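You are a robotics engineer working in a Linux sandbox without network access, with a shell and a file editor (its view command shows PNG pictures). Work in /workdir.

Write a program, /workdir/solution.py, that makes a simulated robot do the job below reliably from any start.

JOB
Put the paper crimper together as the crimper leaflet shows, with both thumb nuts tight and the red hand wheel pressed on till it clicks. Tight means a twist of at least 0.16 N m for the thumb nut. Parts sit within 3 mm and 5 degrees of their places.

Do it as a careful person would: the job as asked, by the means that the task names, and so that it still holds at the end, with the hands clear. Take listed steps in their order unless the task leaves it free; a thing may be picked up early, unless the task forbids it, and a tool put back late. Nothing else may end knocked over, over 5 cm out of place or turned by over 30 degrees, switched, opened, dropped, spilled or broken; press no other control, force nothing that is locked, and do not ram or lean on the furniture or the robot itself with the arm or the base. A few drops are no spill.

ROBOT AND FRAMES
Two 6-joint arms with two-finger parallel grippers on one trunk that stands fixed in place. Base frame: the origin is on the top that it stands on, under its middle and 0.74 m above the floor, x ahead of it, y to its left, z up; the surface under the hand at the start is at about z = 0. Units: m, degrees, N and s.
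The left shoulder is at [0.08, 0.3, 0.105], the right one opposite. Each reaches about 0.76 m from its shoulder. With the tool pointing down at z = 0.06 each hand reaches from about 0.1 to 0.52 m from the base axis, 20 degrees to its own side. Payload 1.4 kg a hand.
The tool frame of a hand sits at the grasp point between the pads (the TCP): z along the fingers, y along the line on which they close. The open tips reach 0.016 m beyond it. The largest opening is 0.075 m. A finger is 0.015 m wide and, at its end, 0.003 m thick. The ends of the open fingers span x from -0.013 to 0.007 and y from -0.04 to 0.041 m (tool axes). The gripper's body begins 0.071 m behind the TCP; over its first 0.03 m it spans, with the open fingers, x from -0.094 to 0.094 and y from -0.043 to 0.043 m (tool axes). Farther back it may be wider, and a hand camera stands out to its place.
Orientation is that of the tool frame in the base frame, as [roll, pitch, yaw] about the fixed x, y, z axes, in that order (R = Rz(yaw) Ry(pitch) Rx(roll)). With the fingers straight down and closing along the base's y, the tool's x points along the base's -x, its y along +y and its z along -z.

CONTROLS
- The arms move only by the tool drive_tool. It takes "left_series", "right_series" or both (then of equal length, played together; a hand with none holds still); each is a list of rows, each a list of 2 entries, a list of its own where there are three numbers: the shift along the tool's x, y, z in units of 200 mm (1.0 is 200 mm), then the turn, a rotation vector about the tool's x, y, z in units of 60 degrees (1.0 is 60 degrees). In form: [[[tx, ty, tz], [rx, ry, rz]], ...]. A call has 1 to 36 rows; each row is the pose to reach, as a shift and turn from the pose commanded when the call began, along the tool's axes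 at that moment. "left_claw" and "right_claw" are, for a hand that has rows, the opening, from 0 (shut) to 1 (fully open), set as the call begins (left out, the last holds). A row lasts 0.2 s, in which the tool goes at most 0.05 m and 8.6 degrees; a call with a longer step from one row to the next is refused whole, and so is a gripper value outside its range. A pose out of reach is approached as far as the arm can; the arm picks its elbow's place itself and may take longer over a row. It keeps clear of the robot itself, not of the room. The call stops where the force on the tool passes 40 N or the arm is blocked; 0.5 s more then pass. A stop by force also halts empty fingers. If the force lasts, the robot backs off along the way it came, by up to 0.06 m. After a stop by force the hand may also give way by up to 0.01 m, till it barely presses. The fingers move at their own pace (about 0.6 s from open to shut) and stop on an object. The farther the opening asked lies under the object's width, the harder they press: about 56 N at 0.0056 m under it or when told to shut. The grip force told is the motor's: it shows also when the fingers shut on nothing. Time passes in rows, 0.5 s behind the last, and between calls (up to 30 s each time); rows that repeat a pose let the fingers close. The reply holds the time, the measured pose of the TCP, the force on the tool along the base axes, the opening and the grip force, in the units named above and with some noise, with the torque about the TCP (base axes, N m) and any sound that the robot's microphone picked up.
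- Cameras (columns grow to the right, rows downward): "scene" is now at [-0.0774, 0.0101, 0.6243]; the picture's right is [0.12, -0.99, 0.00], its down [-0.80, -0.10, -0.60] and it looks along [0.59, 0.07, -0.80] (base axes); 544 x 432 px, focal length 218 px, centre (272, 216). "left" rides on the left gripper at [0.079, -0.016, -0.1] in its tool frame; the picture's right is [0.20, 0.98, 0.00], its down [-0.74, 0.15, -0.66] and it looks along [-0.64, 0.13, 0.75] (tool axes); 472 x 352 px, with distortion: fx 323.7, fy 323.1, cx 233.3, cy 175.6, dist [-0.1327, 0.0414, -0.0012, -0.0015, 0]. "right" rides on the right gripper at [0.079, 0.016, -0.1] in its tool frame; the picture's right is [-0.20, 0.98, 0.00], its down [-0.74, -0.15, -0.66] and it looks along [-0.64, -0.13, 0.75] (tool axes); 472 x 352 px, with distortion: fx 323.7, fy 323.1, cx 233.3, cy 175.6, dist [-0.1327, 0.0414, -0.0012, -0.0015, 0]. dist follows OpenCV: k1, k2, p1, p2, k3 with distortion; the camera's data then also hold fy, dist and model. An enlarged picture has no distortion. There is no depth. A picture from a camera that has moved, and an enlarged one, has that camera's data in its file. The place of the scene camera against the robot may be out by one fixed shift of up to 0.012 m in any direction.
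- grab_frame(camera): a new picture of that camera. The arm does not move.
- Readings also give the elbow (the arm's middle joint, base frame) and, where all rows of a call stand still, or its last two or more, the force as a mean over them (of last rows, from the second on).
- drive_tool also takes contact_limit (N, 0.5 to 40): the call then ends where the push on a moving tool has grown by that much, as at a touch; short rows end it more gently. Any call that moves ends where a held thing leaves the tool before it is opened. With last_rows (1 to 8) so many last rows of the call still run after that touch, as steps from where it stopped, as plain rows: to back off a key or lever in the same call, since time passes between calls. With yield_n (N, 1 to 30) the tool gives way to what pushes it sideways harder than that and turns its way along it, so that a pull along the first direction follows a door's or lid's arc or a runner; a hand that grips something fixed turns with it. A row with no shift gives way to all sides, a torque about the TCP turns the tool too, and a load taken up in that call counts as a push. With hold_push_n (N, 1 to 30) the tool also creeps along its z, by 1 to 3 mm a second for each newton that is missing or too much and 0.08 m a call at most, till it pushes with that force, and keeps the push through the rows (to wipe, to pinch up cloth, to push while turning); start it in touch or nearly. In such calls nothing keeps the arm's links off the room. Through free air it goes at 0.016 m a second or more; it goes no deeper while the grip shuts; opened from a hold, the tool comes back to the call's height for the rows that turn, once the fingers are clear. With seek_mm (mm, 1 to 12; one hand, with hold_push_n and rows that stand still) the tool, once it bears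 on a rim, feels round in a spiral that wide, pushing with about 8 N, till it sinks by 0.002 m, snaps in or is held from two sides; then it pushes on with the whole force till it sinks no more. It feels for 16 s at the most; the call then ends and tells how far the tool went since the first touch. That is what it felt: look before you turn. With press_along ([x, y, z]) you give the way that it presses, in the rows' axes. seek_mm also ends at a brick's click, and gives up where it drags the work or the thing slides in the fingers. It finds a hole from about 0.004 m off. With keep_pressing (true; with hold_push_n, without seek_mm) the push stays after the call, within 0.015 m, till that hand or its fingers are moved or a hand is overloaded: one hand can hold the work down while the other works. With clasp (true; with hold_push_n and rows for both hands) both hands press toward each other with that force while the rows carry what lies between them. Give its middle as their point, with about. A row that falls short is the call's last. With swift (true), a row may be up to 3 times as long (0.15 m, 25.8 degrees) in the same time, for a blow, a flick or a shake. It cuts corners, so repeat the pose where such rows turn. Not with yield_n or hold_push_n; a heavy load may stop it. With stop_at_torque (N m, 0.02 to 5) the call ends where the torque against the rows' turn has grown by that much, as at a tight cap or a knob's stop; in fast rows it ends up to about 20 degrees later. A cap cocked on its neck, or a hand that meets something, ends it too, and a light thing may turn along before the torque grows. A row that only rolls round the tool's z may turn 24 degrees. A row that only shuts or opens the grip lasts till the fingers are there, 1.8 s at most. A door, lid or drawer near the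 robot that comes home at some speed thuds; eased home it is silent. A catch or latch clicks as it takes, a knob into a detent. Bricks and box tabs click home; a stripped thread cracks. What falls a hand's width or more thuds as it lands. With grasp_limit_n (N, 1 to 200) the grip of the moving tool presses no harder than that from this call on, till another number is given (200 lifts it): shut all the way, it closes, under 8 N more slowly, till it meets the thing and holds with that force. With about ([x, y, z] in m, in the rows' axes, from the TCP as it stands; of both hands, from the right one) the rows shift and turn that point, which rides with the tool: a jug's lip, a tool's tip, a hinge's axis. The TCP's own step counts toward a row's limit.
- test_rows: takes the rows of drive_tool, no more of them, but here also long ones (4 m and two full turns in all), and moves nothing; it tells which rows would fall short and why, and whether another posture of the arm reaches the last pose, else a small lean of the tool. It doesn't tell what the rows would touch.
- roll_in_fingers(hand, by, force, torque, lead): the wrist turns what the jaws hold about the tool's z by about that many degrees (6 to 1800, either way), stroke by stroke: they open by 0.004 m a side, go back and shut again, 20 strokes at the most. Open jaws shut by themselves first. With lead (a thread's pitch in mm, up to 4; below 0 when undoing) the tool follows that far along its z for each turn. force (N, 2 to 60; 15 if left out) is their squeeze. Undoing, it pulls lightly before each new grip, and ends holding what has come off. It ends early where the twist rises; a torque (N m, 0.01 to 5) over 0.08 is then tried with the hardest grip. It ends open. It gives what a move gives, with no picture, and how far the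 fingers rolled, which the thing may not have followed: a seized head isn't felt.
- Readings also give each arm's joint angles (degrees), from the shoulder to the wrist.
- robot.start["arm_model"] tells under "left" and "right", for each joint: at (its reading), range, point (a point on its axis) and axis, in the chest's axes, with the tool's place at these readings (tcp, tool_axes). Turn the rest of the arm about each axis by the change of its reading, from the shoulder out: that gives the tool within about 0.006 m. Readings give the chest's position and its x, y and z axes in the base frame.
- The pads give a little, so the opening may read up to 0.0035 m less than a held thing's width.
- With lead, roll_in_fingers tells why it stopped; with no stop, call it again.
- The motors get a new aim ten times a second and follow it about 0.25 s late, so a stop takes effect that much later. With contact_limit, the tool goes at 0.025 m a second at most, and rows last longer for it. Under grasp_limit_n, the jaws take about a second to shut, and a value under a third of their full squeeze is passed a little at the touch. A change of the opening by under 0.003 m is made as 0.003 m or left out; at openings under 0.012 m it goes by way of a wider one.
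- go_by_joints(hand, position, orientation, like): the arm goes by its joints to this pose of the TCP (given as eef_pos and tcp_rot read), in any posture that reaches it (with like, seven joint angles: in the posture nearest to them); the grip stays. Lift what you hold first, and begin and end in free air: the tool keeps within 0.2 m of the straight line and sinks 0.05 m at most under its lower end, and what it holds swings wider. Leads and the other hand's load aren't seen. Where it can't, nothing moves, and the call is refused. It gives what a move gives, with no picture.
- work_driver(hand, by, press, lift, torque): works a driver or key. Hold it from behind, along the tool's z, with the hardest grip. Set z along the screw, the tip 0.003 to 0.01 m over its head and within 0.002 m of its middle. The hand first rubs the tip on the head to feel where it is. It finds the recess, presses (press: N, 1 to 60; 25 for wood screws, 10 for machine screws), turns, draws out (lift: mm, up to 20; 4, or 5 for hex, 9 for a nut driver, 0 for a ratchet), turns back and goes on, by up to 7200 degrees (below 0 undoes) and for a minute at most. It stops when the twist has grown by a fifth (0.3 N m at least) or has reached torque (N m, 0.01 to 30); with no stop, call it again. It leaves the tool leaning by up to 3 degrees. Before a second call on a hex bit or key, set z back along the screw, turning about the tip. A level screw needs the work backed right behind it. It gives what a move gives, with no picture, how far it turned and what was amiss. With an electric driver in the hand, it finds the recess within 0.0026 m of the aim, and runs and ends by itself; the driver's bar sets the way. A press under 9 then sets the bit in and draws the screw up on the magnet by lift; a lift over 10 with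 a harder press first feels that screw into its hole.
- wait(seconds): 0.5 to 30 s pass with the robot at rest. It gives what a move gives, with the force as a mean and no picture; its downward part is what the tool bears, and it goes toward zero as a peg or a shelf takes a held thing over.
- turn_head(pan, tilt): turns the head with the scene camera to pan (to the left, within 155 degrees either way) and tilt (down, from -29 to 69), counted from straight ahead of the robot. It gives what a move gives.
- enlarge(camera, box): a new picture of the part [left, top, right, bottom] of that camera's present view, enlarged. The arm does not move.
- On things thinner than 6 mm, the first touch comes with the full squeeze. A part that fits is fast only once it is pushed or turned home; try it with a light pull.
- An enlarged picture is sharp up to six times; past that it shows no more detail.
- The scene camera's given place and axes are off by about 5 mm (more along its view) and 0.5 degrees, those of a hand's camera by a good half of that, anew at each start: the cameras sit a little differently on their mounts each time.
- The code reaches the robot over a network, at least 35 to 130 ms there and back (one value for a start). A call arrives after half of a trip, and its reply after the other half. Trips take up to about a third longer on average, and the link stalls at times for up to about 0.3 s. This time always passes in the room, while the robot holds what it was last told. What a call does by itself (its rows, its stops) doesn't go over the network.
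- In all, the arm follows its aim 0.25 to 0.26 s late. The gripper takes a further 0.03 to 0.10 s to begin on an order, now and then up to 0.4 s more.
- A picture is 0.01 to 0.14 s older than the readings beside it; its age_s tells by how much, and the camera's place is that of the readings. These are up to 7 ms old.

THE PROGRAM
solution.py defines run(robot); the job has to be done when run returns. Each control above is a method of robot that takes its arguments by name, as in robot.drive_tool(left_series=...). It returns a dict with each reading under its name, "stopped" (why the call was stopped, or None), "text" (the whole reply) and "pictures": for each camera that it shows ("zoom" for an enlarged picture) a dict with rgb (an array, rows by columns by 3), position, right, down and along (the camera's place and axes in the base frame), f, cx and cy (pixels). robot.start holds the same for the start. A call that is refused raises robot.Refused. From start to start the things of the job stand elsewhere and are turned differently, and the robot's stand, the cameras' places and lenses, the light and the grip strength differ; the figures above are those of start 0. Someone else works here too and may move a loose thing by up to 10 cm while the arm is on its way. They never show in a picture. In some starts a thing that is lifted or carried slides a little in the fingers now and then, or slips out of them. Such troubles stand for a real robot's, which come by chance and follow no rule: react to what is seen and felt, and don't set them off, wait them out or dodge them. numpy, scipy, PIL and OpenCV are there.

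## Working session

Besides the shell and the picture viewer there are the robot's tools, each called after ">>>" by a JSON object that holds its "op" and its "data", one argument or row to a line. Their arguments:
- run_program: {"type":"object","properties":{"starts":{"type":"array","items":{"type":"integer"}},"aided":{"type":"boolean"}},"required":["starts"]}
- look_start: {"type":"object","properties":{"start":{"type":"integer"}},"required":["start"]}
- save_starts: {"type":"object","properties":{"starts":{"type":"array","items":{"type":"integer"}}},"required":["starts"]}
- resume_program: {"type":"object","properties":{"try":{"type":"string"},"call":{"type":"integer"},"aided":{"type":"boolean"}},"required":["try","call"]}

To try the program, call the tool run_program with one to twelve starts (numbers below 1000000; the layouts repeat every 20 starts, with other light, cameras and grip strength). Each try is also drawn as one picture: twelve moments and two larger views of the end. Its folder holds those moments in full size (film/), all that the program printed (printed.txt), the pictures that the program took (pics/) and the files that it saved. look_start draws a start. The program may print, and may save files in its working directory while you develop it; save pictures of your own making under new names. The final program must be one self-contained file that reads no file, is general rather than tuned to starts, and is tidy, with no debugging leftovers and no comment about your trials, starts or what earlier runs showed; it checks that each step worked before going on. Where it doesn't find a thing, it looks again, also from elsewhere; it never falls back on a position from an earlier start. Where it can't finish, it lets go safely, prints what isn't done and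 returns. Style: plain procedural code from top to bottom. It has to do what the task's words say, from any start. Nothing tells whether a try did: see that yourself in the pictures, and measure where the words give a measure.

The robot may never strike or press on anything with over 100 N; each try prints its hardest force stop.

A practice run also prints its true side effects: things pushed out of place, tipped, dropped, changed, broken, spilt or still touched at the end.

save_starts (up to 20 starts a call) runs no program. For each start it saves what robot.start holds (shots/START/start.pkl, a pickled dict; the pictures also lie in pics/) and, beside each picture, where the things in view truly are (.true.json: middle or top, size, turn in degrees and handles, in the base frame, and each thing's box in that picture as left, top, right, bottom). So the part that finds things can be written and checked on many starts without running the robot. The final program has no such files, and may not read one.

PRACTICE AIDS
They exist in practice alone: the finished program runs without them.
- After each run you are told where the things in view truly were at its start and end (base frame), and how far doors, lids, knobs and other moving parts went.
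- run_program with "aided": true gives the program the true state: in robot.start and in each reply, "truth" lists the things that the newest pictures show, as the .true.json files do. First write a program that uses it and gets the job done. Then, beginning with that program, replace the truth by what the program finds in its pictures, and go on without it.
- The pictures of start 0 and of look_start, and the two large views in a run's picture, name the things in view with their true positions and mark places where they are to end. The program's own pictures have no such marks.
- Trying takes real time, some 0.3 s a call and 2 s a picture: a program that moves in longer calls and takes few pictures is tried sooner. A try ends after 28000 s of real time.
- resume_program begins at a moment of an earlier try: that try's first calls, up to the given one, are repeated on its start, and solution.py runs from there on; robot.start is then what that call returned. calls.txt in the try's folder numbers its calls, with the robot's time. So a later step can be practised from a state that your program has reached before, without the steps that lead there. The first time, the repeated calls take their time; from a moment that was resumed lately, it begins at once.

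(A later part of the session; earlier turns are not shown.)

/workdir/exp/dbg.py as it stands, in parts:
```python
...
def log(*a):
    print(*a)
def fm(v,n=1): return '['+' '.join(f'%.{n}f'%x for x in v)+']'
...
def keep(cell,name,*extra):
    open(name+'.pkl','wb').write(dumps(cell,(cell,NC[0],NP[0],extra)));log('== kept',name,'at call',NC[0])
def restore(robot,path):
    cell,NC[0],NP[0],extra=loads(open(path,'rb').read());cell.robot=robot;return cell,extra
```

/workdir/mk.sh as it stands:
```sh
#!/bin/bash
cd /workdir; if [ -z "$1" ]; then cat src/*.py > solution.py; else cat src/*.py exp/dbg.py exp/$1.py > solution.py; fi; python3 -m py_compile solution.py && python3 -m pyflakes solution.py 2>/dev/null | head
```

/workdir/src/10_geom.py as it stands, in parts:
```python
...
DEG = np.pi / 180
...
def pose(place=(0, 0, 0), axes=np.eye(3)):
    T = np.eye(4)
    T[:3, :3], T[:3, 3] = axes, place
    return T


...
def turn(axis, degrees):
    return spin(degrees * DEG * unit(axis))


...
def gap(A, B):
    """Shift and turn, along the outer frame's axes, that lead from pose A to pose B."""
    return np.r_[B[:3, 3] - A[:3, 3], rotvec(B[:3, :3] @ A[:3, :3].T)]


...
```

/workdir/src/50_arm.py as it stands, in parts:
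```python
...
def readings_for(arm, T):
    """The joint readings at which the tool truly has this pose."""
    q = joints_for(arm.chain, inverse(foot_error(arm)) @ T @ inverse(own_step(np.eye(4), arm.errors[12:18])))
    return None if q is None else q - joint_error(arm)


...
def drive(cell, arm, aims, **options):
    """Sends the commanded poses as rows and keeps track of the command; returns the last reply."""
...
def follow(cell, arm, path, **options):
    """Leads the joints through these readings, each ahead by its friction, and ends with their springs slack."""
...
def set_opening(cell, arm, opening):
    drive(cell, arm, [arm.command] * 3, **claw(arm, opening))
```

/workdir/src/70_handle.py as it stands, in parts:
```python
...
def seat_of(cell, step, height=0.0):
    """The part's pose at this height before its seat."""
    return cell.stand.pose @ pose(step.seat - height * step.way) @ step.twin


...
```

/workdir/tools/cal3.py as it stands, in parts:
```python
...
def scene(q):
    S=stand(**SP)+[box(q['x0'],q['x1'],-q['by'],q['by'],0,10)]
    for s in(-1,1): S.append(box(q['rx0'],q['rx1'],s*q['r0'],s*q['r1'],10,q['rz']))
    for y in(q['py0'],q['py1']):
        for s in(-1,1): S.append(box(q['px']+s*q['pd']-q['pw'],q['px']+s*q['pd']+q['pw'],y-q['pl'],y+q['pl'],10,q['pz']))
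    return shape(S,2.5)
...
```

```bash
cd /workdir && cat src/70_handle.py exp/dbg.py exp/e8.py exp/e9.py exp/e10.py; ls tools runs; cat tools/dev.py tools/st.py
```

```text
# ---------------------------------------------------------------- taking a part

GAP = 4 * MM


def calibrate(cell, arm):
    """Learns the arm's errors by looks at the stand from well clear of it."""
    found = 0
    for x, y, z, heading in ((-30, 190, 150, 80), (-110, 100, 140, 35), (20, 180, 110, 100), (-70, 170, 170, 60)):
        goal = pose(np.array([x, y * arm.side, z]) * MM, hand_axes(-heading * arm.side, 22))
        if found < 3 and travel(cell, arm, cell.stand.pose @ goal):
            found += locate_hand(cell, arm)
    return found > 0


def squared(T):
    """A part's pose in the tool once the pads have centred it and turned it flat against them."""
    axis = T[:3, np.abs(T[1, :3]).argmax()]
    return pose(T[:3, 3] * [1, 0, 1], spin(np.cross(axis * np.sign(axis[1]), Y)) @ T[:3, :3])


def play_of(arm, part, size):
    """How far a part may be from its supposed pose; between the pads it can hardly shift across or turn against them."""
    if arm.held is not part:
        return looseness(part, 1.5 * size, 2 * size)
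    across = part.frame.pose[1, :3] ** 2
    return looseness(part, size * (1.5 - 1.1 * across), size * (0.5 + 2.5 * across))


def look(cell, arm, part, points):
    """Fits the hand and the part to pictures from the hand's and the scene camera; tells whether they bear it out."""
    views, others = [photo(cell, arm), photo(cell, arm, points), photo(cell, None, points)], surroundings(cell)
    held = arm.held is part
    nodes, before = (arm.tool, part.frame, cell.stand), (true_pose(arm, arm.q), part.frame.pose, cell.stand.pose)
    for size in (1, 2.5):
        arm.tool.pose, part.frame.pose, cell.stand.pose = before[0], squared(before[1]) if held else before[1], before[2]
        hand, own = (arm.tool, size * spread(2.5, 0.7)), (part.frame, play_of(arm, part, size))
        if size > 1:
            fit(views[:1], cell.fixture + [part.thing] * (not held), others, [hand], rough=True)
            fit(views[::2], [part.thing], others, [own], rough=True)
        free, things = [hand, own, (cell.stand, sliding(0.3, 0.2))], cell.fixture + [part.thing]
        cover = fit(views, things, others, free, rounds=(14, 9, 5, 3), coarse=views[::2])
        (share, count), (fixed_share, fixed_count) = (support(views[:2], group, others) for group in ([part.thing], cell.fixture))
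        if share > 0.65 and count > 30 and (fixed_share > 0.5 or fixed_count < 80):
            learn_pose(arm, cover)
            if not held:
                part.frame.pose = true_pose(arm, arm.q) @ inverse(arm.tool.pose) @ part.frame.pose
                arm.tool.pose = true_pose(arm, arm.q)
            return True
    for node, T in zip(nodes, before):
        node.pose = T
    return False


def look_at(cell, arm, part):
    return look(cell, arm, part, around(world(part.frame)[:3, 3], part.radius + 0.012))


def holds(arm):
    return arm.held is not None and -5 * MM < arm.opening - arm.width < 3 * MM


def close_on(cell, arm, part, way):
    """Shuts the fingers; the part then rides on the tool."""
    set_opening(cell, arm, 0)
    arm.held, arm.width = part, way.grip.width
    part.frame.pose, part.frame.parent = squared(inverse(arm.tool.pose) @ part.frame.pose @ way.take.twin), arm.tool


def let_go(cell, arm, opening):
    part, arm.held = arm.held, None
    part.frame.pose, part.frame.parent = world(part.frame), None
    set_opening(cell, arm, opening)


def take(cell, part, way):
    """Comes down on the part, looking at each stage, grips and lifts it; tells whether the hand holds it."""
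    arm, hold = way.arm, way.take.twin @ way.grip.pose
    if not travel(cell, arm, shifted(part.frame.pose @ hold, HOVER * Z), **claw(arm, way.take.opening)):
        return False
    for rise in (0.35 * HOVER, 0):
        part.known = look_at(cell, arm, part)
        if not part.known or slide(cell, arm, shifted(part.frame.pose @ hold, rise * Z))["stopped"]:
            return False
    if look_at(cell, arm, part):
        settle(cell, arm, np.eye(4), part.frame.pose @ hold, spread((1.5, 1.5, 1.2), 2.5), 3)
    close_on(cell, arm, part, way)
    if holds(arm):
        slide(cell, arm, shifted(arm.tool.pose, HOVER * Z))
    return holds(arm)


# ---------------------------------------------------------------- fitting a part

def seat_of(cell, step, height=0.0):
    """The part's pose at this height before its seat."""
    return cell.stand.pose @ pose(step.seat - height * step.way) @ step.twin


def route_of(cell, step):
    return [seat_of(cell, step, height) for height in (0, step.entry / 2, step.entry + GAP, step.entry + 0.02)]


def key_of(step):
    return pose(step.key @ step.twin[:3, :3])


def miss_of(cell, step, part, height=0.0):
    return own_gap(world(part.frame) @ key_of(step), seat_of(cell, step, height) @ key_of(step))


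def height_of(cell, step, part):
    return miss_of(cell, step, part)[:3] @ step.way


def look_at_fit(cell, arm, step):
    mouth = (seat_of(cell, step, step.entry) @ key_of(step))[:3, 3]
    return look(cell, arm, arm.held, np.vstack([carry(world(arm.held.frame), arm.held.form.corners), around(mouth, 0.025)]))


def align(cell, arm, step, height):
    """Looks and nudges till the held part is in line with its seat, at this height before it."""
    part, arm.touching = arm.held, height < step.entry
    for _ in range(3 if arm.touching else 8):
        if not (holds(arm) and look_at_fit(cell, arm, step)):
            return False
        miss = miss_of(cell, step, part, height)
        if (np.abs(miss) < step.tolerance).all():
            break
        if np.linalg.norm(miss[:3]) > 6 * MM:
            slide(cell, arm, seat_of(cell, step, height + 1.5 * MM) @ inverse(part.frame.pose))
        settle(cell, arm, part.frame.pose @ key_of(step), seat_of(cell, step, height) @ key_of(step), 0.75 * step.tolerance,
               2 if arm.touching else 6)
    return True


def push(cell, arm, step):
    """Leads the aligned part to its seat in short moves, and stops where it makes no headway."""
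    part, left, arm.touching = arm.held, np.inf, True
    nudge(cell, arm, part.frame.pose @ key_of(step), np.r_[(GAP + 3 * MM) * step.way, 0, 0, 0], step.tolerance * np.r_[1, 1, 1, 3, 3, 3])
    while holds(arm):
        before, left = left, height_of(cell, step, part)
        if before - left < 2 * MM or left < -0.5 * MM:
            break
        slide(cell, arm, seat_of(cell, step, max(left - 0.01, -2.5 * MM)) @ inverse(part.frame.pose), 0.004)


def insert(cell, arm, step):
    """Puts the held part in its seat; where it catches, backs off a little, aligns it anew and pushes again."""
    part, height = arm.held, step.entry + GAP
    if not travel(cell, arm, seat_of(cell, step, height + 0.012) @ inverse(part.frame.pose)):
        return False
    for _ in range(6):
        if not align(cell, arm, step, height):
            return False
        push(cell, arm, step)
        if not holds(arm):
            return False
        look_at_fit(cell, arm, step)
        if height_of(cell, step, part) < 2 * MM:
            return True
        height = min(height_of(cell, step, part), step.entry) + GAP
        slide(cell, arm, shifted(arm.tool.pose, -GAP * cell.stand.pose[:3, :3] @ step.way))
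    return False


import pickle, time
np.set_printoptions(precision=2,suppress=True,linewidth=170)
U=np.r_[[1000]*3,[57.3]*3]
def draw(view,things,others=(),s=1.25):
    im=cv2.resize(np.ascontiguousarray(view.rgb[:,:,::-1]).astype(np.uint8),None,fx=s,fy=s,interpolation=cv2.INTER_CUBIC)
    for th in things:
        l=outline(view,th,others)
        for (u,v),r in zip(l.uv*s,l.rim): im[int(v),int(u)]=(0,0,255) if r else (255,0,0);im[int(v),int(u)-1]=(0,255,255)
    return im
PICS=[];NP=[0];LAST=[None]
def log(*a):
    print(*a)
def fm(v,n=1): return '['+' '.join(f'%.{n}f'%x for x in v)+']'
_call=call;NC=[0]
def call(cell,control,**k):
    r=_call(cell,control,**k);NC[0]+=1;LAST[0]=r
    if control=='enlarge':
        p=dict(r['pictures']['zoom']);p['rgb']=cv2.imencode('.jpg',p['rgb'],[1,96,cv2.IMWRITE_JPEG_SAMPLING_FACTOR,cv2.IMWRITE_JPEG_SAMPLING_FACTOR_444])[1];PICS.append(p);del PICS[:-6]
    if r.get('stopped') or r.get('sound') or 'microphone' in r.get('text','') or 'heard' in r.get('text',''): log('   !',NC[0],control,r.get('stopped'),[l for l in r['text'].split('\n') if 'micro' in l or 'heard' in l or 'sound' in l])
    return r
_photo=photo;VIEWS=[]
def photo(*a):
    v=_photo(*a);VIEWS.append(v);del VIEWS[:-3];return v
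import io
FORMS={id(v):k for k,v in list(globals().items()) if isinstance(v,Record)}
FORMS.update({id(f):'%s[%d]'%(n,i) for n in('FINGERS','KNUCKLES') for i,f in enumerate(globals()[n])});FORMS.update({id(f):'PALMS[%d]'%k for k,f in PALMS.items()})
def dumps(cell,x):
    class P(pickle.Pickler):
        def persistent_id(s,o): return 'None' if o is cell.robot or (isinstance(o,Record) and hasattr(o,'chroma')) else FORMS.get(id(o))
    f=io.BytesIO();P(f).dump(x);return f.getvalue()
def loads(b):
    class P(pickle.Unpickler):
        def persistent_load(s,n): return eval(n)
    return P(io.BytesIO(b)).load()
_look=look
def look(cell,arm,part,points,*a):
    T0=true_pose(arm,arm.q);P0=part.frame.pose;t=time.time()
    st=dumps(cell,(cell,arm,part,points,a));del PICS[:]
    ok=_look(cell,arm,part,points,*a);NP[0]+=1;pickle.dump((st,PICS),open('L%03d.pkl'%NP[0],'wb'));o=surroundings(cell)
    sp=[support([v],[part.thing],o) for v in VIEWS];ss=support(VIEWS[:2],cell.fixture,o)
    W=inverse(cell.stand.pose)@world(part.frame)
    log(' L%d c%d'%(NP[0],NC[0]),part.name[:5],'ok' if ok else 'FAIL','sup',' '.join('%.2f/%d'%x for x in sp+[ss]),'dT',fm(gap(T0,arm.tool.pose)*U),'dP',fm(own_gap(P0,part.frame.pose)*U),'at',fm(gap(np.eye(4),W)*U))
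    ims=[draw(v,cell.fixture+[part.thing],o,1.25) for v in VIEWS];h=min(i.shape[0] for i in ims)
    cv2.imwrite('L%03d.jpg'%NP[0],np.hstack([i[(i.shape[0]-h)//2:][:h] for i in ims]))
    return ok
_nudge=nudge
def nudge(cell,arm,key,miss,tol,**k):
    q=arm.q;T=true_pose(arm,q)@key;_nudge(cell,arm,key,miss,tol,**k)
    log('   n',fm(miss*U),'got',fm(own_gap(T,true_pose(arm,arm.q)@key)*U),'dq',fm((arm.q-q)/DEG))
_slide=slide
def slide(cell,arm,T,*a,**k):
    T0=true_pose(arm,arm.q);r=_slide(cell,arm,T,*a,**k)
    log('   s',fm(gap(T0,T)[:3]*1e3),'short',fm(gap(arm.tool.pose,T)*U),'F',fm(r[arm.name+'_ft_force'],0),'w %.1f'%(arm.opening*1e3));return r
def keep(cell,name,*extra):
    open(name+'.pkl','wb').write(dumps(cell,(cell,NC[0],NP[0],extra)));log('== kept',name,'at call',NC[0])
def restore(robot,path):
    cell,NC[0],NP[0],extra=loads(open(path,'rb').read());cell.robot=robot;return cell,extra
def run(robot):
    cell=make_cell(robot)
    print(find_board(cell,robot.start['pictures']['scene']))
    for arm in cell.arms: print(learn_mount(cell,arm));park(cell,arm)
    survey(cell)
    for arm in cell.arms: print(calibrate(cell,arm));park(cell,arm)
    for k,step in enumerate(make_steps()[:5]):
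        keep(cell,'s%d'%k)
        ways=[(w,p) for p in cell.parts if p.name==step.name and not p.placed and p.known for w in [plan(cell,p,p.frame.pose,route_of(cell,step))] if w]
        way,part=min(ways,key=lambda x:x[0].cost);arm=way.arm
        for o in cell.arms:
            if o is not arm: park(cell,o)
        print(step.label,arm.name,way.cost)
        if not take(cell,part,way): print('take failed');return
        step.twin=way.put.twin;ok=insert(cell,arm,step);print('insert',ok)
        if not ok: return
        let_go(cell,arm,way.put.opening);slide(cell,arm,shifted(arm.tool.pose,Z*(step.entry+.01)));part.placed=True;arm.touching=False
        look_at(cell,arm,part);part.frame.pose=inverse(cell.stand.pose)@seat_of(cell,step);part.frame.parent=cell.stand
    for arm in cell.arms: park(cell,arm)
    survey(cell);keep(cell,'s5')
def twist(cell,arm,centre,by,sink,pace=6,**o):
    T=true_pose(arm,arm.q);n=int(abs(by)/pace)+1
    path=[readings_for(arm,pose(centre-sink*Z*min(1,(k+1)/n),turn(Z,by*(k+1)/n))@pose(-centre)@T) for k in range(n)]
    r=follow(cell,arm,[within_limits(arm,q) for q in path],**o)
    e=gap(arm.tool.pose,true_pose(arm,path[-1]))
    log('  tw',by,'z %.1f'%(arm.tool.pose[2,3]*1e3),'short',fm(e*U),'F',fm(r[arm.name+'_ft_force'],0),'M',fm(r[arm.name+'_wrist_torque'],2),'w %.1f'%(arm.opening*1e3),'lee %.0f'%min(leeway(arm.chain,q) for q in path));return r
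def run(robot):
    cell,_=restore(robot,'/workdir/runs/013_start18/s5.pkl')
    for p in cell.parts:
        if p.placed and p.name[0] in 'pb': p.frame.pose=shifted(p.frame.pose,Z*.0009)
        if p.name=='thumb nut': p.grips=[g for g in p.grips if abs(g.pose[2,2]+np.cos(15*DEG))<.001]
    step=make_steps()[5];arm=cell.arms[0];cell.arms.reverse()
    ways=[(w,p) for p in cell.parts if p.name==step.name for w in [plan(cell,p,p.frame.pose,route_of(cell,step))] if w]
    way,part=min(ways,key=lambda x:x[0].cost);arm=way.arm
    c=seat_of(cell,step)[:3,3];d=c-arm.chain.points[0];rad=np.arctan2(d[1],d[0])/DEG;print(arm.name,rad)
    if not take(cell,part,way): return
    step.twin=pose(axes=turn(Z,rad+45))
    travel(cell,arm,seat_of(cell,step,step.entry+GAP+.012)@inverse(part.frame.pose))
    align(cell,arm,step,step.entry+GAP);push(cell,arm,step);look_at_fit(cell,arm,step)
    keep(cell,'n0',part,step)
    hold=inverse(part.frame.pose)
    for k in range(9):
        arm.touching=True;twist(cell,arm,c,-90,.0015)
        if k in(0,3,8): look_at_fit(cell,arm,step)
        z=world(part.frame)[2,3];set_opening(cell,arm,.036);arm.touching=False
        twist(cell,arm,c,90,0,7.5);set_opening(cell,arm,0)
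    keep(cell,'n1',part,step)
    print(LAST[0]['text'])
def twist(cell,arm,centre,by,sink,pace=6,**o):
    T=true_pose(arm,arm.q);n=int(abs(by)/pace)+1
    path=[readings_for(arm,pose(centre-sink*Z*min(1,(k+1)/n),turn(Z,by*(k+1)/n))@pose(-centre)@T) for k in range(n)]
    r=follow(cell,arm,[within_limits(arm,q) for q in path],**o)
    e=gap(arm.tool.pose,true_pose(arm,path[-1]))
    log('  tw',by,'z %.1f'%(arm.tool.pose[2,3]*1e3),'short',fm(e*U),'F',fm(r[arm.name+'_ft_force'],0),'M',fm(r[arm.name+'_wrist_torque'],2),'w %.1f'%(arm.opening*1e3),'lee %.0f'%min(leeway(arm.chain,q) for q in path));return r
def run(robot):
    cell,(part,step)=restore(robot,'/workdir/runs/014_start18/n1.pkl');arm=cell.arms[1];c=seat_of(cell,step)[:3,3]
    for k in range(16):
        arm.touching=True;r=twist(cell,arm,c,-90,.001,stop_at_torque=.1,grasp_limit_n=12)
        if r['stopped']: break
        set_opening(cell,arm,.036);arm.touching=False
        follow(cell,arm,[readings_for(arm,pose(c+.0005*Z,turn(Z,a))@pose(-c)@arm.tool.pose) for a in np.arange(7.5,91,7.5)]);set_opening(cell,arm,0)
    keep(cell,'n2',part,step);print(k,r['text'][:600])
    drive(cell,arm,[arm.command]*4,grasp_limit_n=200,**claw(arm,0))
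    C=arm.command;T0=arm.tool.pose;o=''
    for a in list(range(1,10))+list(range(10,50,3)):
        r=drive(cell,arm,[pose(c,turn(Z,-a))@pose(-c)@C]*3)
        o+='%d:%.1f,%.2f '%(a,-gap(T0,arm.tool.pose)[5]/DEG,r['left_wrist_torque'][2])
    print(o,r['left_grip_force'])
runs:
002_start0
003_start1
003_start10
003_start13
003_start14
003_start15
003_start16
003_start18
003_start2
003_start4
003_start6
003_start7
003_start9
004_start8
005_start8
006_start11
006_start12
006_start23
006_start5
007_start3
007_start8
008_start3
008_start9
009_start1
009_start10
009_start12
009_start13
009_start15
009_start18
009_start4
010_start1
010_start10
010_start12
010_start13
010_start14
010_start15
010_start16
010_start18
010_start4
010_start6
011_start18
012_start16
012_start18
013_start12
013_start16
013_start18
014_start18
015_start18

tools:
cal0.py
cal1.py
cal2.py
cal3.py
cal4.py
dev.py
k1.py
k2.py
k3.py
k4.py
kin.py
lay.py
mont.py
st.py
import sys,pickle,glob,time
for _f in sorted(glob.glob('/workdir/src/[1-8]*.py')): exec(compile(open(_f).read(),_f,'exec'))
np.set_printoptions(precision=2,suppress=True,linewidth=170)
U=np.r_[[1000]*3,[57.3]*3]
def toolpose(rd,h): return pose(rd[h+'_eef_pos'],Rotation.from_euler('xyz',rd[h+'_tcp_rot'],degrees=True).as_matrix())
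def draw(view,things,others=(),s=1.25):
    im=cv2.resize(np.ascontiguousarray(view.rgb[:,:,::-1]).astype(np.uint8),None,fx=s,fy=s,interpolation=cv2.INTER_CUBIC)
    for th in things:
        l=outline(view,th,others)
        for (u,v),r in zip(l.uv*s,l.rim): im[int(v),int(u)]=(0,0,255) if r else (255,0,0);im[int(v),int(u)-1]=(0,255,255)
    return im
def tile(ims,cols,out='/workdir/view/a.png'):
    h=max(i.shape[0] for i in ims);w=max(i.shape[1] for i in ims);r=(len(ims)+cols-1)//cols
    M=np.zeros((h*r,w*cols,3),np.uint8)
    for k,i in enumerate(ims): M[k//cols*h:k//cols*h+i.shape[0],k%cols*w:k%cols*w+i.shape[1]]=i
    cv2.imwrite(out,M)
import json
class Mosaic:
    """fake robot: enlarge from a 6x mosaic"""
    def __init__(s,n):
        s.cell,M,s.full=pickle.load(open(f'/workdir/runs/010_start{n}/mosaic.pkl','rb'))
        f=s.full;s.big=cv2.resize(f['rgb'],None,fx=6,fy=6,interpolation=cv2.INTER_CUBIC);s.n=0
        for b,p in M:
            k=6*f['f']/p['f'];A=np.array([[k,0,6*f['cx']-k*p['cx']+.5*k-.5],[0,k,6*f['cy']-k*p['cy']+.5*k-.5]])
            w=cv2.warpAffine(p['rgb'],A,s.big.shape[1::-1],flags=cv2.INTER_CUBIC);m=cv2.erode(cv2.warpAffine(np.ones(p['rgb'].shape[:2],np.uint8),A,s.big.shape[1::-1]),np.ones((7,7)))>0
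            s.big[m]=w[m]
        c=s.cell;c.robot=s;c.parts=make_parts();c.board=frame(c.stand.pose);c.fixture=[(form,c.stand) for form in (STAND,MAT,STUDS,RAILS,PEGS)]
        for a in c.arms: a.touching=False
        pass;c.room=[(form,c.stand) for form in (RISERS,BOARD,TABLE,LEAFLET)]+c.room[-1:]
        s.truth=json.load(open(glob.glob(f'/workdir/shots/{n}/pics/*scene.true.json')[0]))['things']
    def enlarge(s,camera,box):
        s.n+=1;p=dict(s.full);k=544/(box[2]-box[0]);c=s.big[6*box[1]:6*box[3],6*box[0]:6*box[2]]
        p['rgb']=cv2.resize(c,None,fx=k/6,fy=k/6,interpolation=cv2.INTER_AREA if k<6 else cv2.INTER_CUBIC);p['f']*=k;p['cx']=(p['cx']-box[0])*k;p['cy']=(p['cy']-box[1])*k
        return {'pictures':{'zoom':p}}
import io
def loads(b):
    class P(pickle.Unpickler):
        def persistent_load(s,n): return eval(n)
    return P(io.BytesIO(b)).load()
def fm(v,n=1): return '['+' '.join(f'%.{n}f'%x for x in v)+']'
VIEWS=[];_photo=photo
def photo(*a):
    v=_photo(*a);VIEWS.append(v);del VIEWS[:-3];return v
class Replay:
    def __init__(s,pics): s.pics=list(pics)
    def enlarge(s,**k):
        p=dict(s.pics.pop(0));p['rgb']=cv2.imdecode(p['rgb'],1);return {'pictures':{'zoom':p}}
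def relook(d,k):
    st,pics=pickle.load(open(f'/workdir/runs/{d}/L{k:03d}.pkl','rb'));cell,arm,part,points,a=loads(st);cell.robot=Replay(pics)
    T0=true_pose(arm,arm.q);P0=part.frame.pose;ok=look(cell,arm,part,points,*a);o=surroundings(cell)
    sp=[support([v],[part.thing],o) for v in VIEWS]+[support(VIEWS[:2],cell.fixture,o)];W=inverse(cell.stand.pose)@world(part.frame)
    print(d[-7:],k,part.name[:5],'ok' if ok else 'FAIL',' '.join('%.2f/%d'%x for x in sp),'dT',fm(gap(T0,arm.tool.pose)*U),'dP',fm(own_gap(P0,part.frame.pose)*U),'at',fm(gap(np.eye(4),W)*U))
    return cell,arm,part
import sys,cv2,numpy as np
d=sys.argv[1];ims=[cv2.imread(f'{d}/L{int(k):03d}.jpg') for k in sys.argv[2:]]
w=max(i.shape[1] for i in ims);cv2.imwrite('/workdir/view/a.png',np.vstack([np.pad(i,((0,0),(0,w-i.shape[1]),(0,0))) for i in ims]))
```

View /workdir/start0/pics/000_scene.png

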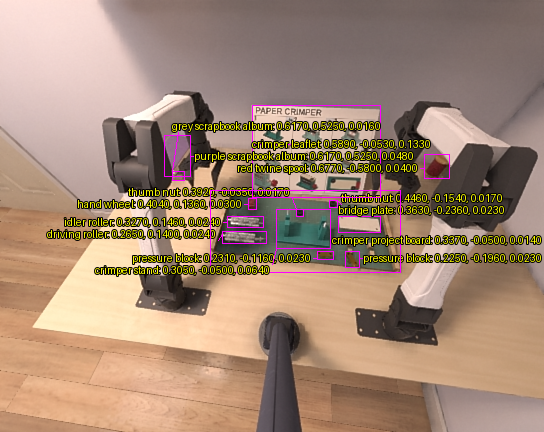

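```bash
cd /workdir && python3 -c "
import json,glob
d=json.load(open(glob.glob('shots/18/pics/*scene.true.json')[0]))
print(d.keys())
for t in d['things']:
    print(t)
" | cut -c1-330; cut -c1-200 runs/015_start18/printed.txt | head -60
```

```text
dict_keys(['time_s', 'things'])
{'name': 'driving roller', 'centre': [0.265, 0.24, 0.024], 'size': [0.027, 0.027, 0.142], 'yaw': 12.0, 'tilt': 90, 'foot_top_z': [0.01, 0.037], 'box': [195, 236, 238, 248]}
{'name': 'idler roller', 'centre': [0.327, 0.246, 0.024], 'size': [0.027, 0.027, 0.122], 'yaw': -4.0, 'tilt': 90, 'foot_top_z': [0.01, 0.037], 'box': [202, 221, 238, 232]}
{'name': 'pressure block', 'centre': [0.269, -0.096, 0.024], 'size': [0.014, 0.046, 0.025], 'yaw': -90.0, 'tilt': 0, 'foot_top_z': [0.012, 0.037], 'box': [319, 244, 324, 259]}
{'name': 'pressure block', 'centre': [0.269, -0.162, 0.024], 'size': [0.014, 0.046, 0.025], 'yaw': -90.0, 'tilt': 0, 'foot_top_z': [0.012, 0.037], 'box': [340, 247, 347, 262]}
{'name': 'bridge plate', 'centre': [0.363, -0.136, 0.023], 'size': [0.132, 0.05, 0.006], 'yaw': -90.0, 'tilt': 0, 'foot_top_z': [0.02, 0.026], 'box': [313, 221, 354, 238]}
{'name': 'thumb nut', 'centre': [0.442, -0.015, 0.017], 'size': [0.026, 0.026, 0.014], 'yaw': 46.0, 'tilt': 0, 'foot_top_z': [0.01, 0.024], 'box': [295, 206, 302, 213]}
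{'name': 'thumb nut', 'centre': [0.382, -0.013, 0.017], 'size': [0.026, 0.026, 0.014], 'yaw': -51.0, 'tilt': 0, 'foot_top_z': [0.01, 0.024], 'box': [293, 218, 300, 226]}
{'name': 'hand wheel', 'centre': [0.404, 0.236, 0.03], 'size': [0.039, 0.039, 0.02], 'yaw': -180.0, 'tilt': 90, 'foot_top_z': [0.009, 0.05], 'box': [224, 203, 233, 214]}
{'name': 'crimper stand', 'centre': [0.305, 0.05, 0.064], 'size': [0.17, 0.08, 0.108], 'yaw': -90.0, 'tilt': 0, 'foot_top_z': [0.01, 0.118], 'box': [248, 214, 303, 253]}
{'name': 'crimper project board', 'centre': [0.337, 0.05, 0.014], 'size': [0.57, 0.25, 0.028], 'yaw': -90.0, 'tilt': 0, 'foot_top_z': [0.0, 0.028], 'box': [182, 195, 370, 279]}
{'name': 'crimper leaflet', 'centre': [0.577, 0.05, 0.133], 'size': [0.42, 0.193, 0.265], 'yaw': -90.0, 'tilt': 0, 'foot_top_z': [0.0, 0.265], 'box': [227, 112, 353, 208]}
{'name': 'red twine spool', 'centre': [0.677, -0.48, 0.04], 'size': [0.06, 0.06, 0.08], 'yaw': 90.0, 'tilt': 0, 'foot_top_z': [0.0, 0.08], 'box': [417, 162, 430, 182]}
{'name': 'green twine spool', 'centre': [0.637, -0.56, 0.04], 'size': [0.06, 0.06, 0.08], 'yaw': 90.0, 'tilt': 0, 'foot_top_z': [0.0, 0.08], 'box': [427, 168, 456, 194]}
{'name': 'purple scrapbook album', 'centre': [0.617, 0.625, 0.048], 'size': [0.16, 0.21, 0.032], 'yaw': -95.0, 'tilt': 0, 'foot_top_z': [0.032, 0.064], 'box': [127, 143, 182, 169]}
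{'name': 'grey scrapbook album', 'centre': [0.617, 0.625, 0.016], 'size': [0.16, 0.21, 0.032], 'yaw': -87.0, 'tilt': 0, 'foot_top_z': [0.0, 0.032], 'box': [166, 153, 182, 178]}
  tw -90 z 130.3 short [0.0 -1.5 -0.7 -0.3 0.1 -0.3] F [-1 2 1] M [0.04 -0.04 0.06] w 24.5 lee 20
  tw -90 z 130.1 short [1.1 -1.5 -0.9 -0.4 -0.1 -0.1] F [1 0 1] M [0.08 0.08 -0.01] w 24.5 lee 20
  tw -90 z 130.6 short [0.3 -1.2 -0.8 -0.3 -0.2 -0.5] F [1 -1 0] M [0.08 0.08 0.05] w 24.5 lee 19
  tw -90 z 130.6 short [0.7 -0.1 -0.7 -0.2 -0.1 -0.4] F [1 -0 -0] M [0.08 -0.03 0.05] w 24.7 lee 19
  tw -90 z 131.4 short [0.3 0.1 -0.6 0.2 0.1 -0.3] F [-2 0 -1] M [0.07 0.15 0.10] w 24.7 lee 18
  tw -90 z 132.3 short [0.4 -0.3 -1.0 0.2 0.1 -0.0] F [-1 2 0] M [-0.01 0.10 0.01] w 24.7 lee 17
  tw -90 z 132.4 short [0.3 -1.4 -0.9 -0.4 -0.2 -0.3] F [1 -1 0] M [0.13 0.11 0.03] w 24.5 lee 17
  tw -90 z 132.5 short [0.2 -1.3 -0.8 -0.0 -0.1 -0.3] F [0 -2 -0] M [0.03 0.02 -0.02] w 24.5 lee 17
  tw -90 z 132.6 short [0.9 -0.1 -0.3 0.2 0.0 -0.2] F [-0 0 0] M [0.02 0.13 0.02] w 24.5 lee 16
  tw -90 z 133.3 short [-0.4 -0.8 -0.8 -0.1 0.2 -0.4] F [-1 2 -1] M [0.09 0.10 0.03] w 24.5 lee 16
  tw -90 z 133.5 short [0.6 -0.4 -0.9 0.1 -0.0 -0.4] F [1 -1 1] M [0.02 0.07 0.06] w 24.5 lee 16
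  tw -90 z 134.1 short [0.1 0.3 -0.9 0.7 0.0 -0.2] F [1 -0 -1] M [0.07 0.03 0.03] w 24.5 lee 15
  tw -90 z 134.2 short [0.0 -0.9 -0.8 0.1 0.1 -0.3] F [1 -2 1] M [0.02 0.04 0.10] w 24.5 lee 15
  tw -90 z 135.9 short [0.4 -0.8 -0.8 -0.2 -0.1 -0.5] F [-1 -0 1] M [0.10 0.01 0.06] w 24.3 lee 15
  tw -90 z 136.2 short [0.6 -1.1 -0.8 0.1 0.2 -0.3] F [-4 3 -0] M [0.03 -0.03 0.03] w 24.3 lee 14
   ! 461 drive_tool stopped in row 9 (left hand): the held thing left the tool; the commanded pose is now the measured one []
  tw -90 z 136.9 short [16.7 -2.2 -1.0 -2.0 -1.3 -40.6] F [0 1 -1] M [0.01 0.01 -0.02] w 0.0 lee 14
== kept n2 at call 461
15 time_s: 778.9
left_eef_pos: [0.3046, 0.1169, 0.1378]
left_tcp_rot: [177.5, 9.3, 146.3]
left_ft_force: [0.2, 0.9, -0.8]
left_wrist_torque: [0.01, 0.01, -0.02]
left_grip_width: 0.0
left_grip_force: 39.7
left_joint angles: [37.9, 8.5, 0.0, 91.6, 70.8, 93.1, 4.2]
left_elbow: [0.1069, 0.264, 0.3659]
right_eef_pos: [0.2876, -0.4207, 0.1549]
right_tcp_rot: [179.3, 17.2, 155.6]
right_ft_force: [1.0, -0.1, 0.5]
right_wrist_torque: [-0.02, 0.0, -0.01]
right_grip_width: 0.075
right_grip_force: 0.1
right_joint angles: [-28.5, -9.0, 0.0, 105.5, 66.4, 88.1, -3.9]
right_elbow: [0.0409, -0.29, 0.3662]
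left jo
1:0.1,0.05 2:0.6,0.06 3:1.7,0.11 4:2.6,0.10 5:3.7,0.07 6:4.6,0.07 7:5.8,0.08 8:6.5,0.08 9:7.4,0.09 10:8.5,0.09 13:11.6,0.12 16:14.6,0.09 19:17.5,0.10 22:20.5,0.06 25:23.6,0.06 28:26.6,0.08 31:29.6,0.0
```

```bash
cd /workdir && cat > exp/e11.py <<'E'
def tr(r,c):
    o=''
    for t in r.get('truth',{}).get('things',[]) if isinstance(r.get('truth'),dict) else r.get('truth',[]):
        if t['name']=='thumb nut' and np.linalg.norm(np.array(t['centre'])-c)<.03: o+=' nut z%.0f yaw %.0f'%(t['centre'][2]*1e3,t['yaw'])
        if t['name']=='crimper stand': o+=' stand %s %.0f'%(fm(np.array(t['centre'][:2])*1e3,0),t['yaw'])
    return o
def run(robot):
    cell,(part,step)=restore(robot,'/workdir/runs/014_start18/n1.pkl');arm=cell.arms[1];c=seat_of(cell,step)[:3,3]
    d=c-arm.chain.points[0];rad=np.arctan2(d[1],d[0])/DEG
    G=[g for g in part.grips][0].pose;z=.121
    H=lambda a,z: pose(np.r_[c[:2],z],turn(Z,rad+a))@G
    arm.held=None
    for k in range(18):
        set_opening(cell,arm,.036);arm.touching=False
        a0=np.arctan2(*(-arm.tool.pose[1::-1,0]*-1))/DEG-rad if k else 45
        a0=(a0+180)%360-180
        follow(cell,arm,[readings_for(arm,H(a,z)) for a in np.linspace(a0,45,int(abs(45-a0)/7.5)+2)[1:]])
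        e0=gap(arm.tool.pose,H(45,z))
        set_opening(cell,arm,0);arm.touching=True
        r=follow(cell,arm,[readings_for(arm,H(a,z-.0003)) for a in np.arange(40,-46,-5)],stop_at_torque=.1);z=max(z-.00033,.117)
        e=gap(arm.tool.pose,H(-45,z))
        log(k,'a0 %.0f'%a0,fm(e0*U),'short',fm(e*U),'F',fm(r['left_ft_force'],0),'M',fm(r['left_wrist_torque'],2),'w %.1f'%(arm.opening*1e3),tr(r,c))
        if r['stopped'] or e[5]<-4*DEG: break
        keep(cell,'m%d'%k,part,step,z)
    keep(cell,'m',part,step,z)
    C=arm.command;T0=arm.tool.pose
    for a in list(range(1,10))+list(range(10,30,3)):
        r=drive(cell,arm,[pose(c,turn(Z,-a))@pose(-c)@C]*3)
        log('%d: %.1f'%(a,-gap(T0,arm.tool.pose)[5]/DEG),fm(r['left_wrist_torque'],2),fm(r['left_ft_force'],0),tr(r,c))
E
./mk.sh e11
```

```text
(no output)
```

>>> {"op": "resume_program", "data": {
  "try": "014_start18",
  "call": 400,
  "aided": true
}}

```text
start 18: the program ran to its end; ended at 572 s after 20 calls; force stops 0; side effects: pc nut0 is still touched; picture: runs/016_start18/film.png
truly, at the start (base frame, m): driving roller middle [0.265, 0.24, 0.024], turned 12.0 degrees; idler roller middle [0.327, 0.246, 0.024], turned -4.0 degrees; pressure block middle [0.269, -0.096, 0.024], turned -90.0 degrees; pressure block middle [0.269, -0.162, 0.024], turned -90.0 degrees; bridge plate middle [0.363, -0.136, 0.023], turned -90.0 degrees; thumb nut middle [0.442, -0.015, 0.017], turned 46.0 degrees; thumb nut middle [0.382, -0.013, 0.017], turned -51.0 degrees; hand wheel middle [0.404, 0.236, 0.03], turned -180.0 degrees; crimper stand middle [0.305, 0.05, 0.064], turned -90.0 degrees; crimper project board middle [0.337, 0.05, 0.014], turned -90.0 degrees; crimper leaflet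 middle [0.577, 0.05, 0.133], turned -90.0 degrees; red twine spool middle [0.677, -0.48, 0.04], turned 90.0 degrees; green twine spool middle [0.637, -0.56, 0.04], turned 90.0 degrees; purple scrapbook album middle [0.617, 0.625, 0.048], turned -95.0 degrees; grey scrapbook album middle [0.617, 0.625, 0.016], turned -87.0 degrees
truly, at the end (base frame, m): driving roller middle [0.306, 0.041, 0.046], turned -180.0 degrees; idler roller middle [0.305, 0.049, 0.073], turned 0.0 degrees; pressure block middle [0.305, 0.106, 0.091], turned -90.0 degrees; bridge plate middle [0.306, 0.05, 0.107], turned -89.0 degrees; thumb nut middle [0.322, 0.105, 0.121], turned 1.0 degrees; hand wheel middle [0.404, 0.236, 0.03], turned -180.0 degrees; crimper stand middle [0.305, 0.05, 0.064], turned -90.0 degrees; crimper project board middle [0.337, 0.05, 0.014], turned -90.0 degrees; crimper leaflet middle [0.577, 0.05, 0.133], turned -90.0 degrees; green twine spool middle [0.637, -0.56, 0.04], turned 90.0 degrees; red twine spool middle [0.677, -0.48, 0.04], turned 90.0 degrees
0 a0 45 [1.9 -0.1 3.7 -1.4 8.4 -0.5] short [0.1 -4.2 3.1 5.2 6.7 -88.6] F [-10 3 -1] M [0.38 -0.27 0.08] w 23.9  nut z121 yaw 23 stand [305 50] -90
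== kept m at call 404
1: 0.8 [0.40 -0.13 0.11] [-8 3 0]  nut z121 yaw 22 stand [305 50] -90
2: 1.6 [0.14 -0.03 0.08] [-6 3 0]  nut z121 yaw 21 stand [305 50] -90
3: 2.2 [0.34 -0.02 0.09] [-6 3 -1]  nut z121 yaw 20 stand [305 50] -90
4: 3.0 [0.39 -0.05 0.11] [-8 2 -1]  nut z121 yaw 19 stand [305 50] -90
5: 3.7 [0.38 -0.01 0.10] [-7 2 0]  nut z121 yaw 18 stand [305 50] -90
6: 4.4 [0.62 -0.05 0.12] [-7 2 -1]  nut z121 yaw 18 stand [305 50] -90
7: 5.4 [0.22 0.01 0.11] [-8 3 -0]  nut z121 yaw 17 stand [305 50] -90
8: 6.4 [0.42 0.10 0.04] [-6 2 1]  nut z121 yaw 16 stand [305 50] -90
9: 7.8 [0.10 0.00 0.13] [-8 3 -1]  nut z121 yaw 14 stand [305 50] -90
10: 8.8 [0.08 0.13 0.10] [-6 4 -0]  nut z121 yaw 13 stand [305 50] -90
13: 8.8 [0.05 0.10 0.12] [-7 5 0]  nut z121 yaw 13 stand [305 50] -90
16: 11.1 [0.18 0.11 0.13] [-5 4 1]  nut z121 yaw 10 stand [305 50] -90
19: 14.6 [0.04 0.20 0.11] [-5 4 0]  nut z121 yaw 7 stand [305 50] -90
22: 14.8 [0.03 0.16 0.11] [-6 4 0]  nut z121 yaw 6 stand [305 50] -90
25: 17.3 [0.23 0.30 0.16] [-4 3 1]  nut z121 yaw 4 stand [305 50] -90
28: 20.3 [0.12 0.25 0.14] [-4 5 1]  nut z121 yaw 1 stand [305 50] -90
```

```bash
cd /workdir && sed -i 's/G=\[g for g in part.grips\]\[0\].pose/G=grips(0,26,(4,),-4,12)[11].pose/' exp/e11.py && ./mk.sh e11
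```

```text
(no output)
```

>>> {"op": "resume_program", "data": {
  "try": "014_start18",
  "call": 400,
  "aided": true
}}

```text
start 18: the program ran to its end; ended at 596 s after 25 calls; force stops 0; side effects: pc nut0 is still touched; picture: runs/017_start18/film.png
truly, at the start (base frame, m): driving roller middle [0.265, 0.24, 0.024], turned 12.0 degrees; idler roller middle [0.327, 0.246, 0.024], turned -4.0 degrees; pressure block middle [0.269, -0.096, 0.024], turned -90.0 degrees; pressure block middle [0.269, -0.162, 0.024], turned -90.0 degrees; bridge plate middle [0.363, -0.136, 0.023], turned -90.0 degrees; thumb nut middle [0.442, -0.015, 0.017], turned 46.0 degrees; thumb nut middle [0.382, -0.013, 0.017], turned -51.0 degrees; hand wheel middle [0.404, 0.236, 0.03], turned -180.0 degrees; crimper stand middle [0.305, 0.05, 0.064], turned -90.0 degrees; crimper project board middle [0.337, 0.05, 0.014], turned -90.0 degrees; crimper leaflet middle [0.577, 0.05, 0.133], turned -90.0 degrees; red twine spool middle [0.677, -0.48, 0.04], turned 90.0 degrees; green twine spool middle [0.637, -0.56, 0.04], turned 90.0 degrees; purple scrapbook album middle [0.617, 0.625, 0.048], turned -95.0 degrees; grey scrapbook album middle [0.617, 0.625, 0.016], turned -87.0 degrees
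truly, at the end (base frame, m): driving roller middle [0.306, 0.04, 0.046], turned -180.0 degrees; idler roller middle [0.305, 0.049, 0.073], turned 0.0 degrees; pressure block middle [0.306, 0.106, 0.091], turned -90.0 degrees; bridge plate middle [0.306, 0.05, 0.107], turned -89.0 degrees; thumb nut middle [0.322, 0.105, 0.12], turned -178.0 degrees; hand wheel middle [0.404, 0.236, 0.03], turned -180.0 degrees; crimper stand middle [0.305, 0.05, 0.064], turned -90.0 degrees; crimper project board middle [0.337, 0.05, 0.014], turned -90.0 degrees; crimper leaflet middle [0.577, 0.05, 0.133], turned -90.0 degrees; green twine spool middle [0.637, -0.56, 0.04], turned 90.0 degrees; red twine spool middle [0.677, -0.48, 0.04], turned 90.0 degrees
0 a0 45 [0.0 0.2 -2.6 0.2 0.3 -0.1] short [1.0 -0.2 -2.4 -0.1 0.6 0.1] F [1 0 2] M [0.06 0.10 0.04] w 23.9  nut z120 yaw -66 stand [305 50] -90
== kept m0 at call 404
1 a0 135 [-5.6 -2.2 3.3 -1.2 1.1 -69.4] short [-1.7 4.1 3.7 -1.3 -0.9 -69.3] F [4 -2 2] M [-0.04 0.08 0.00] w 24.1  nut z120 yaw -154 stand [305 50] -90
== kept m at call 409
1: 0.0 [-0.26 0.04 0.03] [0 -1 0]  nut z120 yaw -154 stand [305 50] -90
2: 0.4 [-0.22 0.03 0.11] [-1 -0 -1]  nut z120 yaw -154 stand [305 50] -90
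3: 1.4 [0.02 0.07 0.13] [-0 -1 -1]  nut z120 yaw -155 stand [305 50] -90
4: 2.3 [-0.13 0.03 0.13] [0 -1 -1]  nut z120 yaw -156 stand [305 50] -90
5: 3.1 [-0.01 0.06 0.12] [3 -3 2]  nut z120 yaw -157 stand [305 50] -90
6: 4.2 [-0.11 0.02 0.11] [2 -1 1]  nut z120 yaw -158 stand [305 50] -90
7: 5.0 [-0.01 0.18 0.15] [3 -2 2]  nut z120 yaw -159 stand [305 50] -90
8: 6.1 [0.08 0.19 0.14] [2 -2 2]  nut z120 yaw -159 stand [305 50] -90
9: 7.1 [0.00 0.23 0.13] [3 -3 3]  nut z120 yaw -160 stand [305 50] -90
10: 8.4 [0.37 0.14 0.10] [2 -3 2]  nut z120 yaw -161 stand [305 50] -90
13: 11.3 [0.31 0.15 0.11] [4 -3 2]  nut z120 yaw -164 stand [305 50] -90
16: 14.6 [0.37 0.10 0.08] [1 -4 1]  nut z120 yaw -167 stand [305 50] -90
19: 17.2 [0.16 0.06 0.12] [-0 -2 -0]  nut z120 yaw -170 stand [305 50] -90
22: 20.5 [0.10 0.01 0.10] [-0 -2 -0]  nut z120 yaw -173 stand [305 50] -90
25: 23.4 [0.32 -0.01 0.10] [1 -4 3]  nut z120 yaw -175 stand [305 50] -90
28: 26.6 [0.19 -0.09 0.12] [-1 -3 0]  nut z120 yaw -178 stand [305 50] -90
```

```bash
cd /workdir && sed -i 's/a0=np.arctan2(\*(-arm.tool.pose\[1::-1,0\]\*-1))/a0=np.arctan2(*(-arm.tool.pose[1::-1,0]))/' exp/e11.py && ./mk.sh e11
```

```text
(no output)
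```

>>> {"op": "resume_program", "data": {
  "try": "014_start18",
  "call": 400,
  "aided": true
}}

```text
start 18: the program ran to its end; ended at 589 s after 24 calls; force stops 0; side effects: pc nut0 is still touched; picture: runs/018_start18/film.png
truly, at the start (base frame, m): driving roller middle [0.265, 0.24, 0.024], turned 12.0 degrees; idler roller middle [0.327, 0.246, 0.024], turned -4.0 degrees; pressure block middle [0.269, -0.096, 0.024], turned -90.0 degrees; pressure block middle [0.269, -0.162, 0.024], turned -90.0 degrees; bridge plate middle [0.363, -0.136, 0.023], turned -90.0 degrees; thumb nut middle [0.442, -0.015, 0.017], turned 46.0 degrees; thumb nut middle [0.382, -0.013, 0.017], turned -51.0 degrees; hand wheel middle [0.404, 0.236, 0.03], turned -180.0 degrees; crimper stand middle [0.305, 0.05, 0.064], turned -90.0 degrees; crimper project board middle [0.337, 0.05, 0.014], turned -90.0 degrees; crimper leaflet middle [0.577, 0.05, 0.133], turned -90.0 degrees; red twine spool middle [0.677, -0.48, 0.04], turned 90.0 degrees; green twine spool middle [0.637, -0.56, 0.04], turned 90.0 degrees; purple scrapbook album middle [0.617, 0.625, 0.048], turned -95.0 degrees; grey scrapbook album middle [0.617, 0.625, 0.016], turned -87.0 degrees
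truly, at the end (base frame, m): driving roller middle [0.306, 0.04, 0.046], turned -180.0 degrees; idler roller middle [0.305, 0.049, 0.073], turned 0.0 degrees; pressure block middle [0.306, 0.106, 0.091], turned -90.0 degrees; bridge plate middle [0.306, 0.05, 0.107], turned -89.0 degrees; thumb nut middle [0.322, 0.105, 0.12], turned -110.0 degrees; hand wheel middle [0.404, 0.236, 0.03], turned -180.0 degrees; crimper stand middle [0.305, 0.05, 0.064], turned -90.0 degrees; crimper project board middle [0.337, 0.05, 0.014], turned -90.0 degrees; crimper leaflet middle [0.577, 0.05, 0.133], turned -90.0 degrees; green twine spool middle [0.637, -0.56, 0.04], turned 90.0 degrees; red twine spool middle [0.677, -0.48, 0.04], turned 90.0 degrees
0 a0 45 [-0.1 0.3 -2.7 0.3 0.3 -0.2] short [0.7 -0.1 -2.5 -0.1 0.3 0.1] F [1 0 1] M [0.02 0.02 0.07] w 23.9  nut z120 yaw -66 stand [305 50] -90
== kept m0 at call 404
   ! 408 drive_tool stopped in row 6 (left hand): the torque grew by the amount asked; the commanded pose is now the measured one []
1 a0 -45 [-0.2 -1.9 1.7 0.1 -0.2 -0.0] short [2.0 1.7 1.3 0.1 -0.0 -70.3] F [-1 -0 2] M [0.11 0.12 -0.11] w 24.1  nut z120 yaw -86 stand [305 50] -90
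== kept m at call 408
1: -1.3 [0.00 0.01 -0.01] [-1 0 0]  nut z120 yaw -85 stand [305 50] -90
2: -1.3 [0.03 -0.01 0.03] [1 0 0]  nut z120 yaw -85 stand [305 50] -90
3: -1.0 [0.09 0.02 0.13] [-1 -1 1]  nut z120 yaw -85 stand [305 50] -90
4: -0.2 [0.03 0.00 0.12] [-1 -0 -1]  nut z120 yaw -86 stand [305 50] -90
5: 0.9 [0.01 -0.01 0.11] [-0 0 0]  nut z120 yaw -87 stand [305 50] -90
6: 1.8 [0.00 -0.01 0.16] [0 0 -0]  nut z120 yaw -88 stand [305 50] -90
7: 2.9 [-0.06 0.01 0.11] [-0 1 0]  nut z120 yaw -89 stand [305 50] -90
8: 4.1 [-0.01 0.00 0.14] [-1 1 -0]  nut z120 yaw -91 stand [305 50] -90
9: 5.1 [0.01 0.00 0.14] [0 -1 2]  nut z120 yaw -92 stand [305 50] -90
10: 5.9 [-0.12 0.01 0.12] [1 -1 2]  nut z120 yaw -92 stand [305 50] -90
13: 8.8 [0.00 0.05 0.12] [2 -2 2]  nut z120 yaw -96 stand [305 50] -90
16: 12.1 [-0.11 0.04 0.14] [1 0 1]  nut z120 yaw -99 stand [305 50] -90
19: 14.9 [0.05 0.04 0.11] [3 -2 3]  nut z120 yaw -102 stand [305 50] -90
22: 17.8 [-0.15 0.09 0.11] [4 -1 3]  nut z120 yaw -105 stand [305 50] -90
25: 20.7 [-0.17 0.07 0.10] [2 -1 2]  nut z120 yaw -108 stand [305 50] -90
28: 23.3 [-0.21 0.20 0.16] [4 -0 2]  nut z120 yaw -110 stand [305 50] -90
```

```bash
cd /workdir && grep -v kept runs/018_start18/printed.txt | cut -c1-200
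```

```text
0 a0 45 [-0.1 0.3 -2.7 0.3 0.3 -0.2] short [0.7 -0.1 -2.5 -0.1 0.3 0.1] F [1 0 1] M [0.02 0.02 0.07] w 23.9  nut z120 yaw -66 stand [305 50] -90
   ! 408 drive_tool stopped in row 6 (left hand): the torque grew by the amount asked; the commanded pose is now the measured one []
1 a0 -45 [-0.2 -1.9 1.7 0.1 -0.2 -0.0] short [2.0 1.7 1.3 0.1 -0.0 -70.3] F [-1 -0 2] M [0.11 0.12 -0.11] w 24.1  nut z120 yaw -86 stand [305 50] -90
1: -1.3 [0.00 0.01 -0.01] [-1 0 0]  nut z120 yaw -85 stand [305 50] -90
2: -1.3 [0.03 -0.01 0.03] [1 0 0]  nut z120 yaw -85 stand [305 50] -90
3: -1.0 [0.09 0.02 0.13] [-1 -1 1]  nut z120 yaw -85 stand [305 50] -90
4: -0.2 [0.03 0.00 0.12] [-1 -0 -1]  nut z120 yaw -86 stand [305 50] -90
5: 0.9 [0.01 -0.01 0.11] [-0 0 0]  nut z120 yaw -87 stand [305 50] -90
6: 1.8 [0.00 -0.01 0.16] [0 0 -0]  nut z120 yaw -88 stand [305 50] -90
7: 2.9 [-0.06 0.01 0.11] [-0 1 0]  nut z120 yaw -89 stand [305 50] -90
8: 4.1 [-0.01 0.00 0.14] [-1 1 -0]  nut z120 yaw -91 stand [305 50] -90
9: 5.1 [0.01 0.00 0.14] [0 -1 2]  nut z120 yaw -92 stand [305 50] -90
10: 5.9 [-0.12 0.01 0.12] [1 -1 2]  nut z120 yaw -92 stand [305 50] -90
13: 8.8 [0.00 0.05 0.12] [2 -2 2]  nut z120 yaw -96 stand [305 50] -90
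16: 12.1 [-0.11 0.04 0.14] [1 0 1]  nut z120 yaw -99 stand [305 50] -90
19: 14.9 [0.05 0.04 0.11] [3 -2 3]  nut z120 yaw -102 stand [305 50] -90
22: 17.8 [-0.15 0.09 0.11] [4 -1 3]  nut z120 yaw -105 stand [305 50] -90
25: 20.7 [-0.17 0.07 0.10] [2 -1 2]  nut z120 yaw -108 stand [305 50] -90
28: 23.3 [-0.21 0.20 0.16] [4 -0 2]  nut z120 yaw -110 stand [305 50] -90
```

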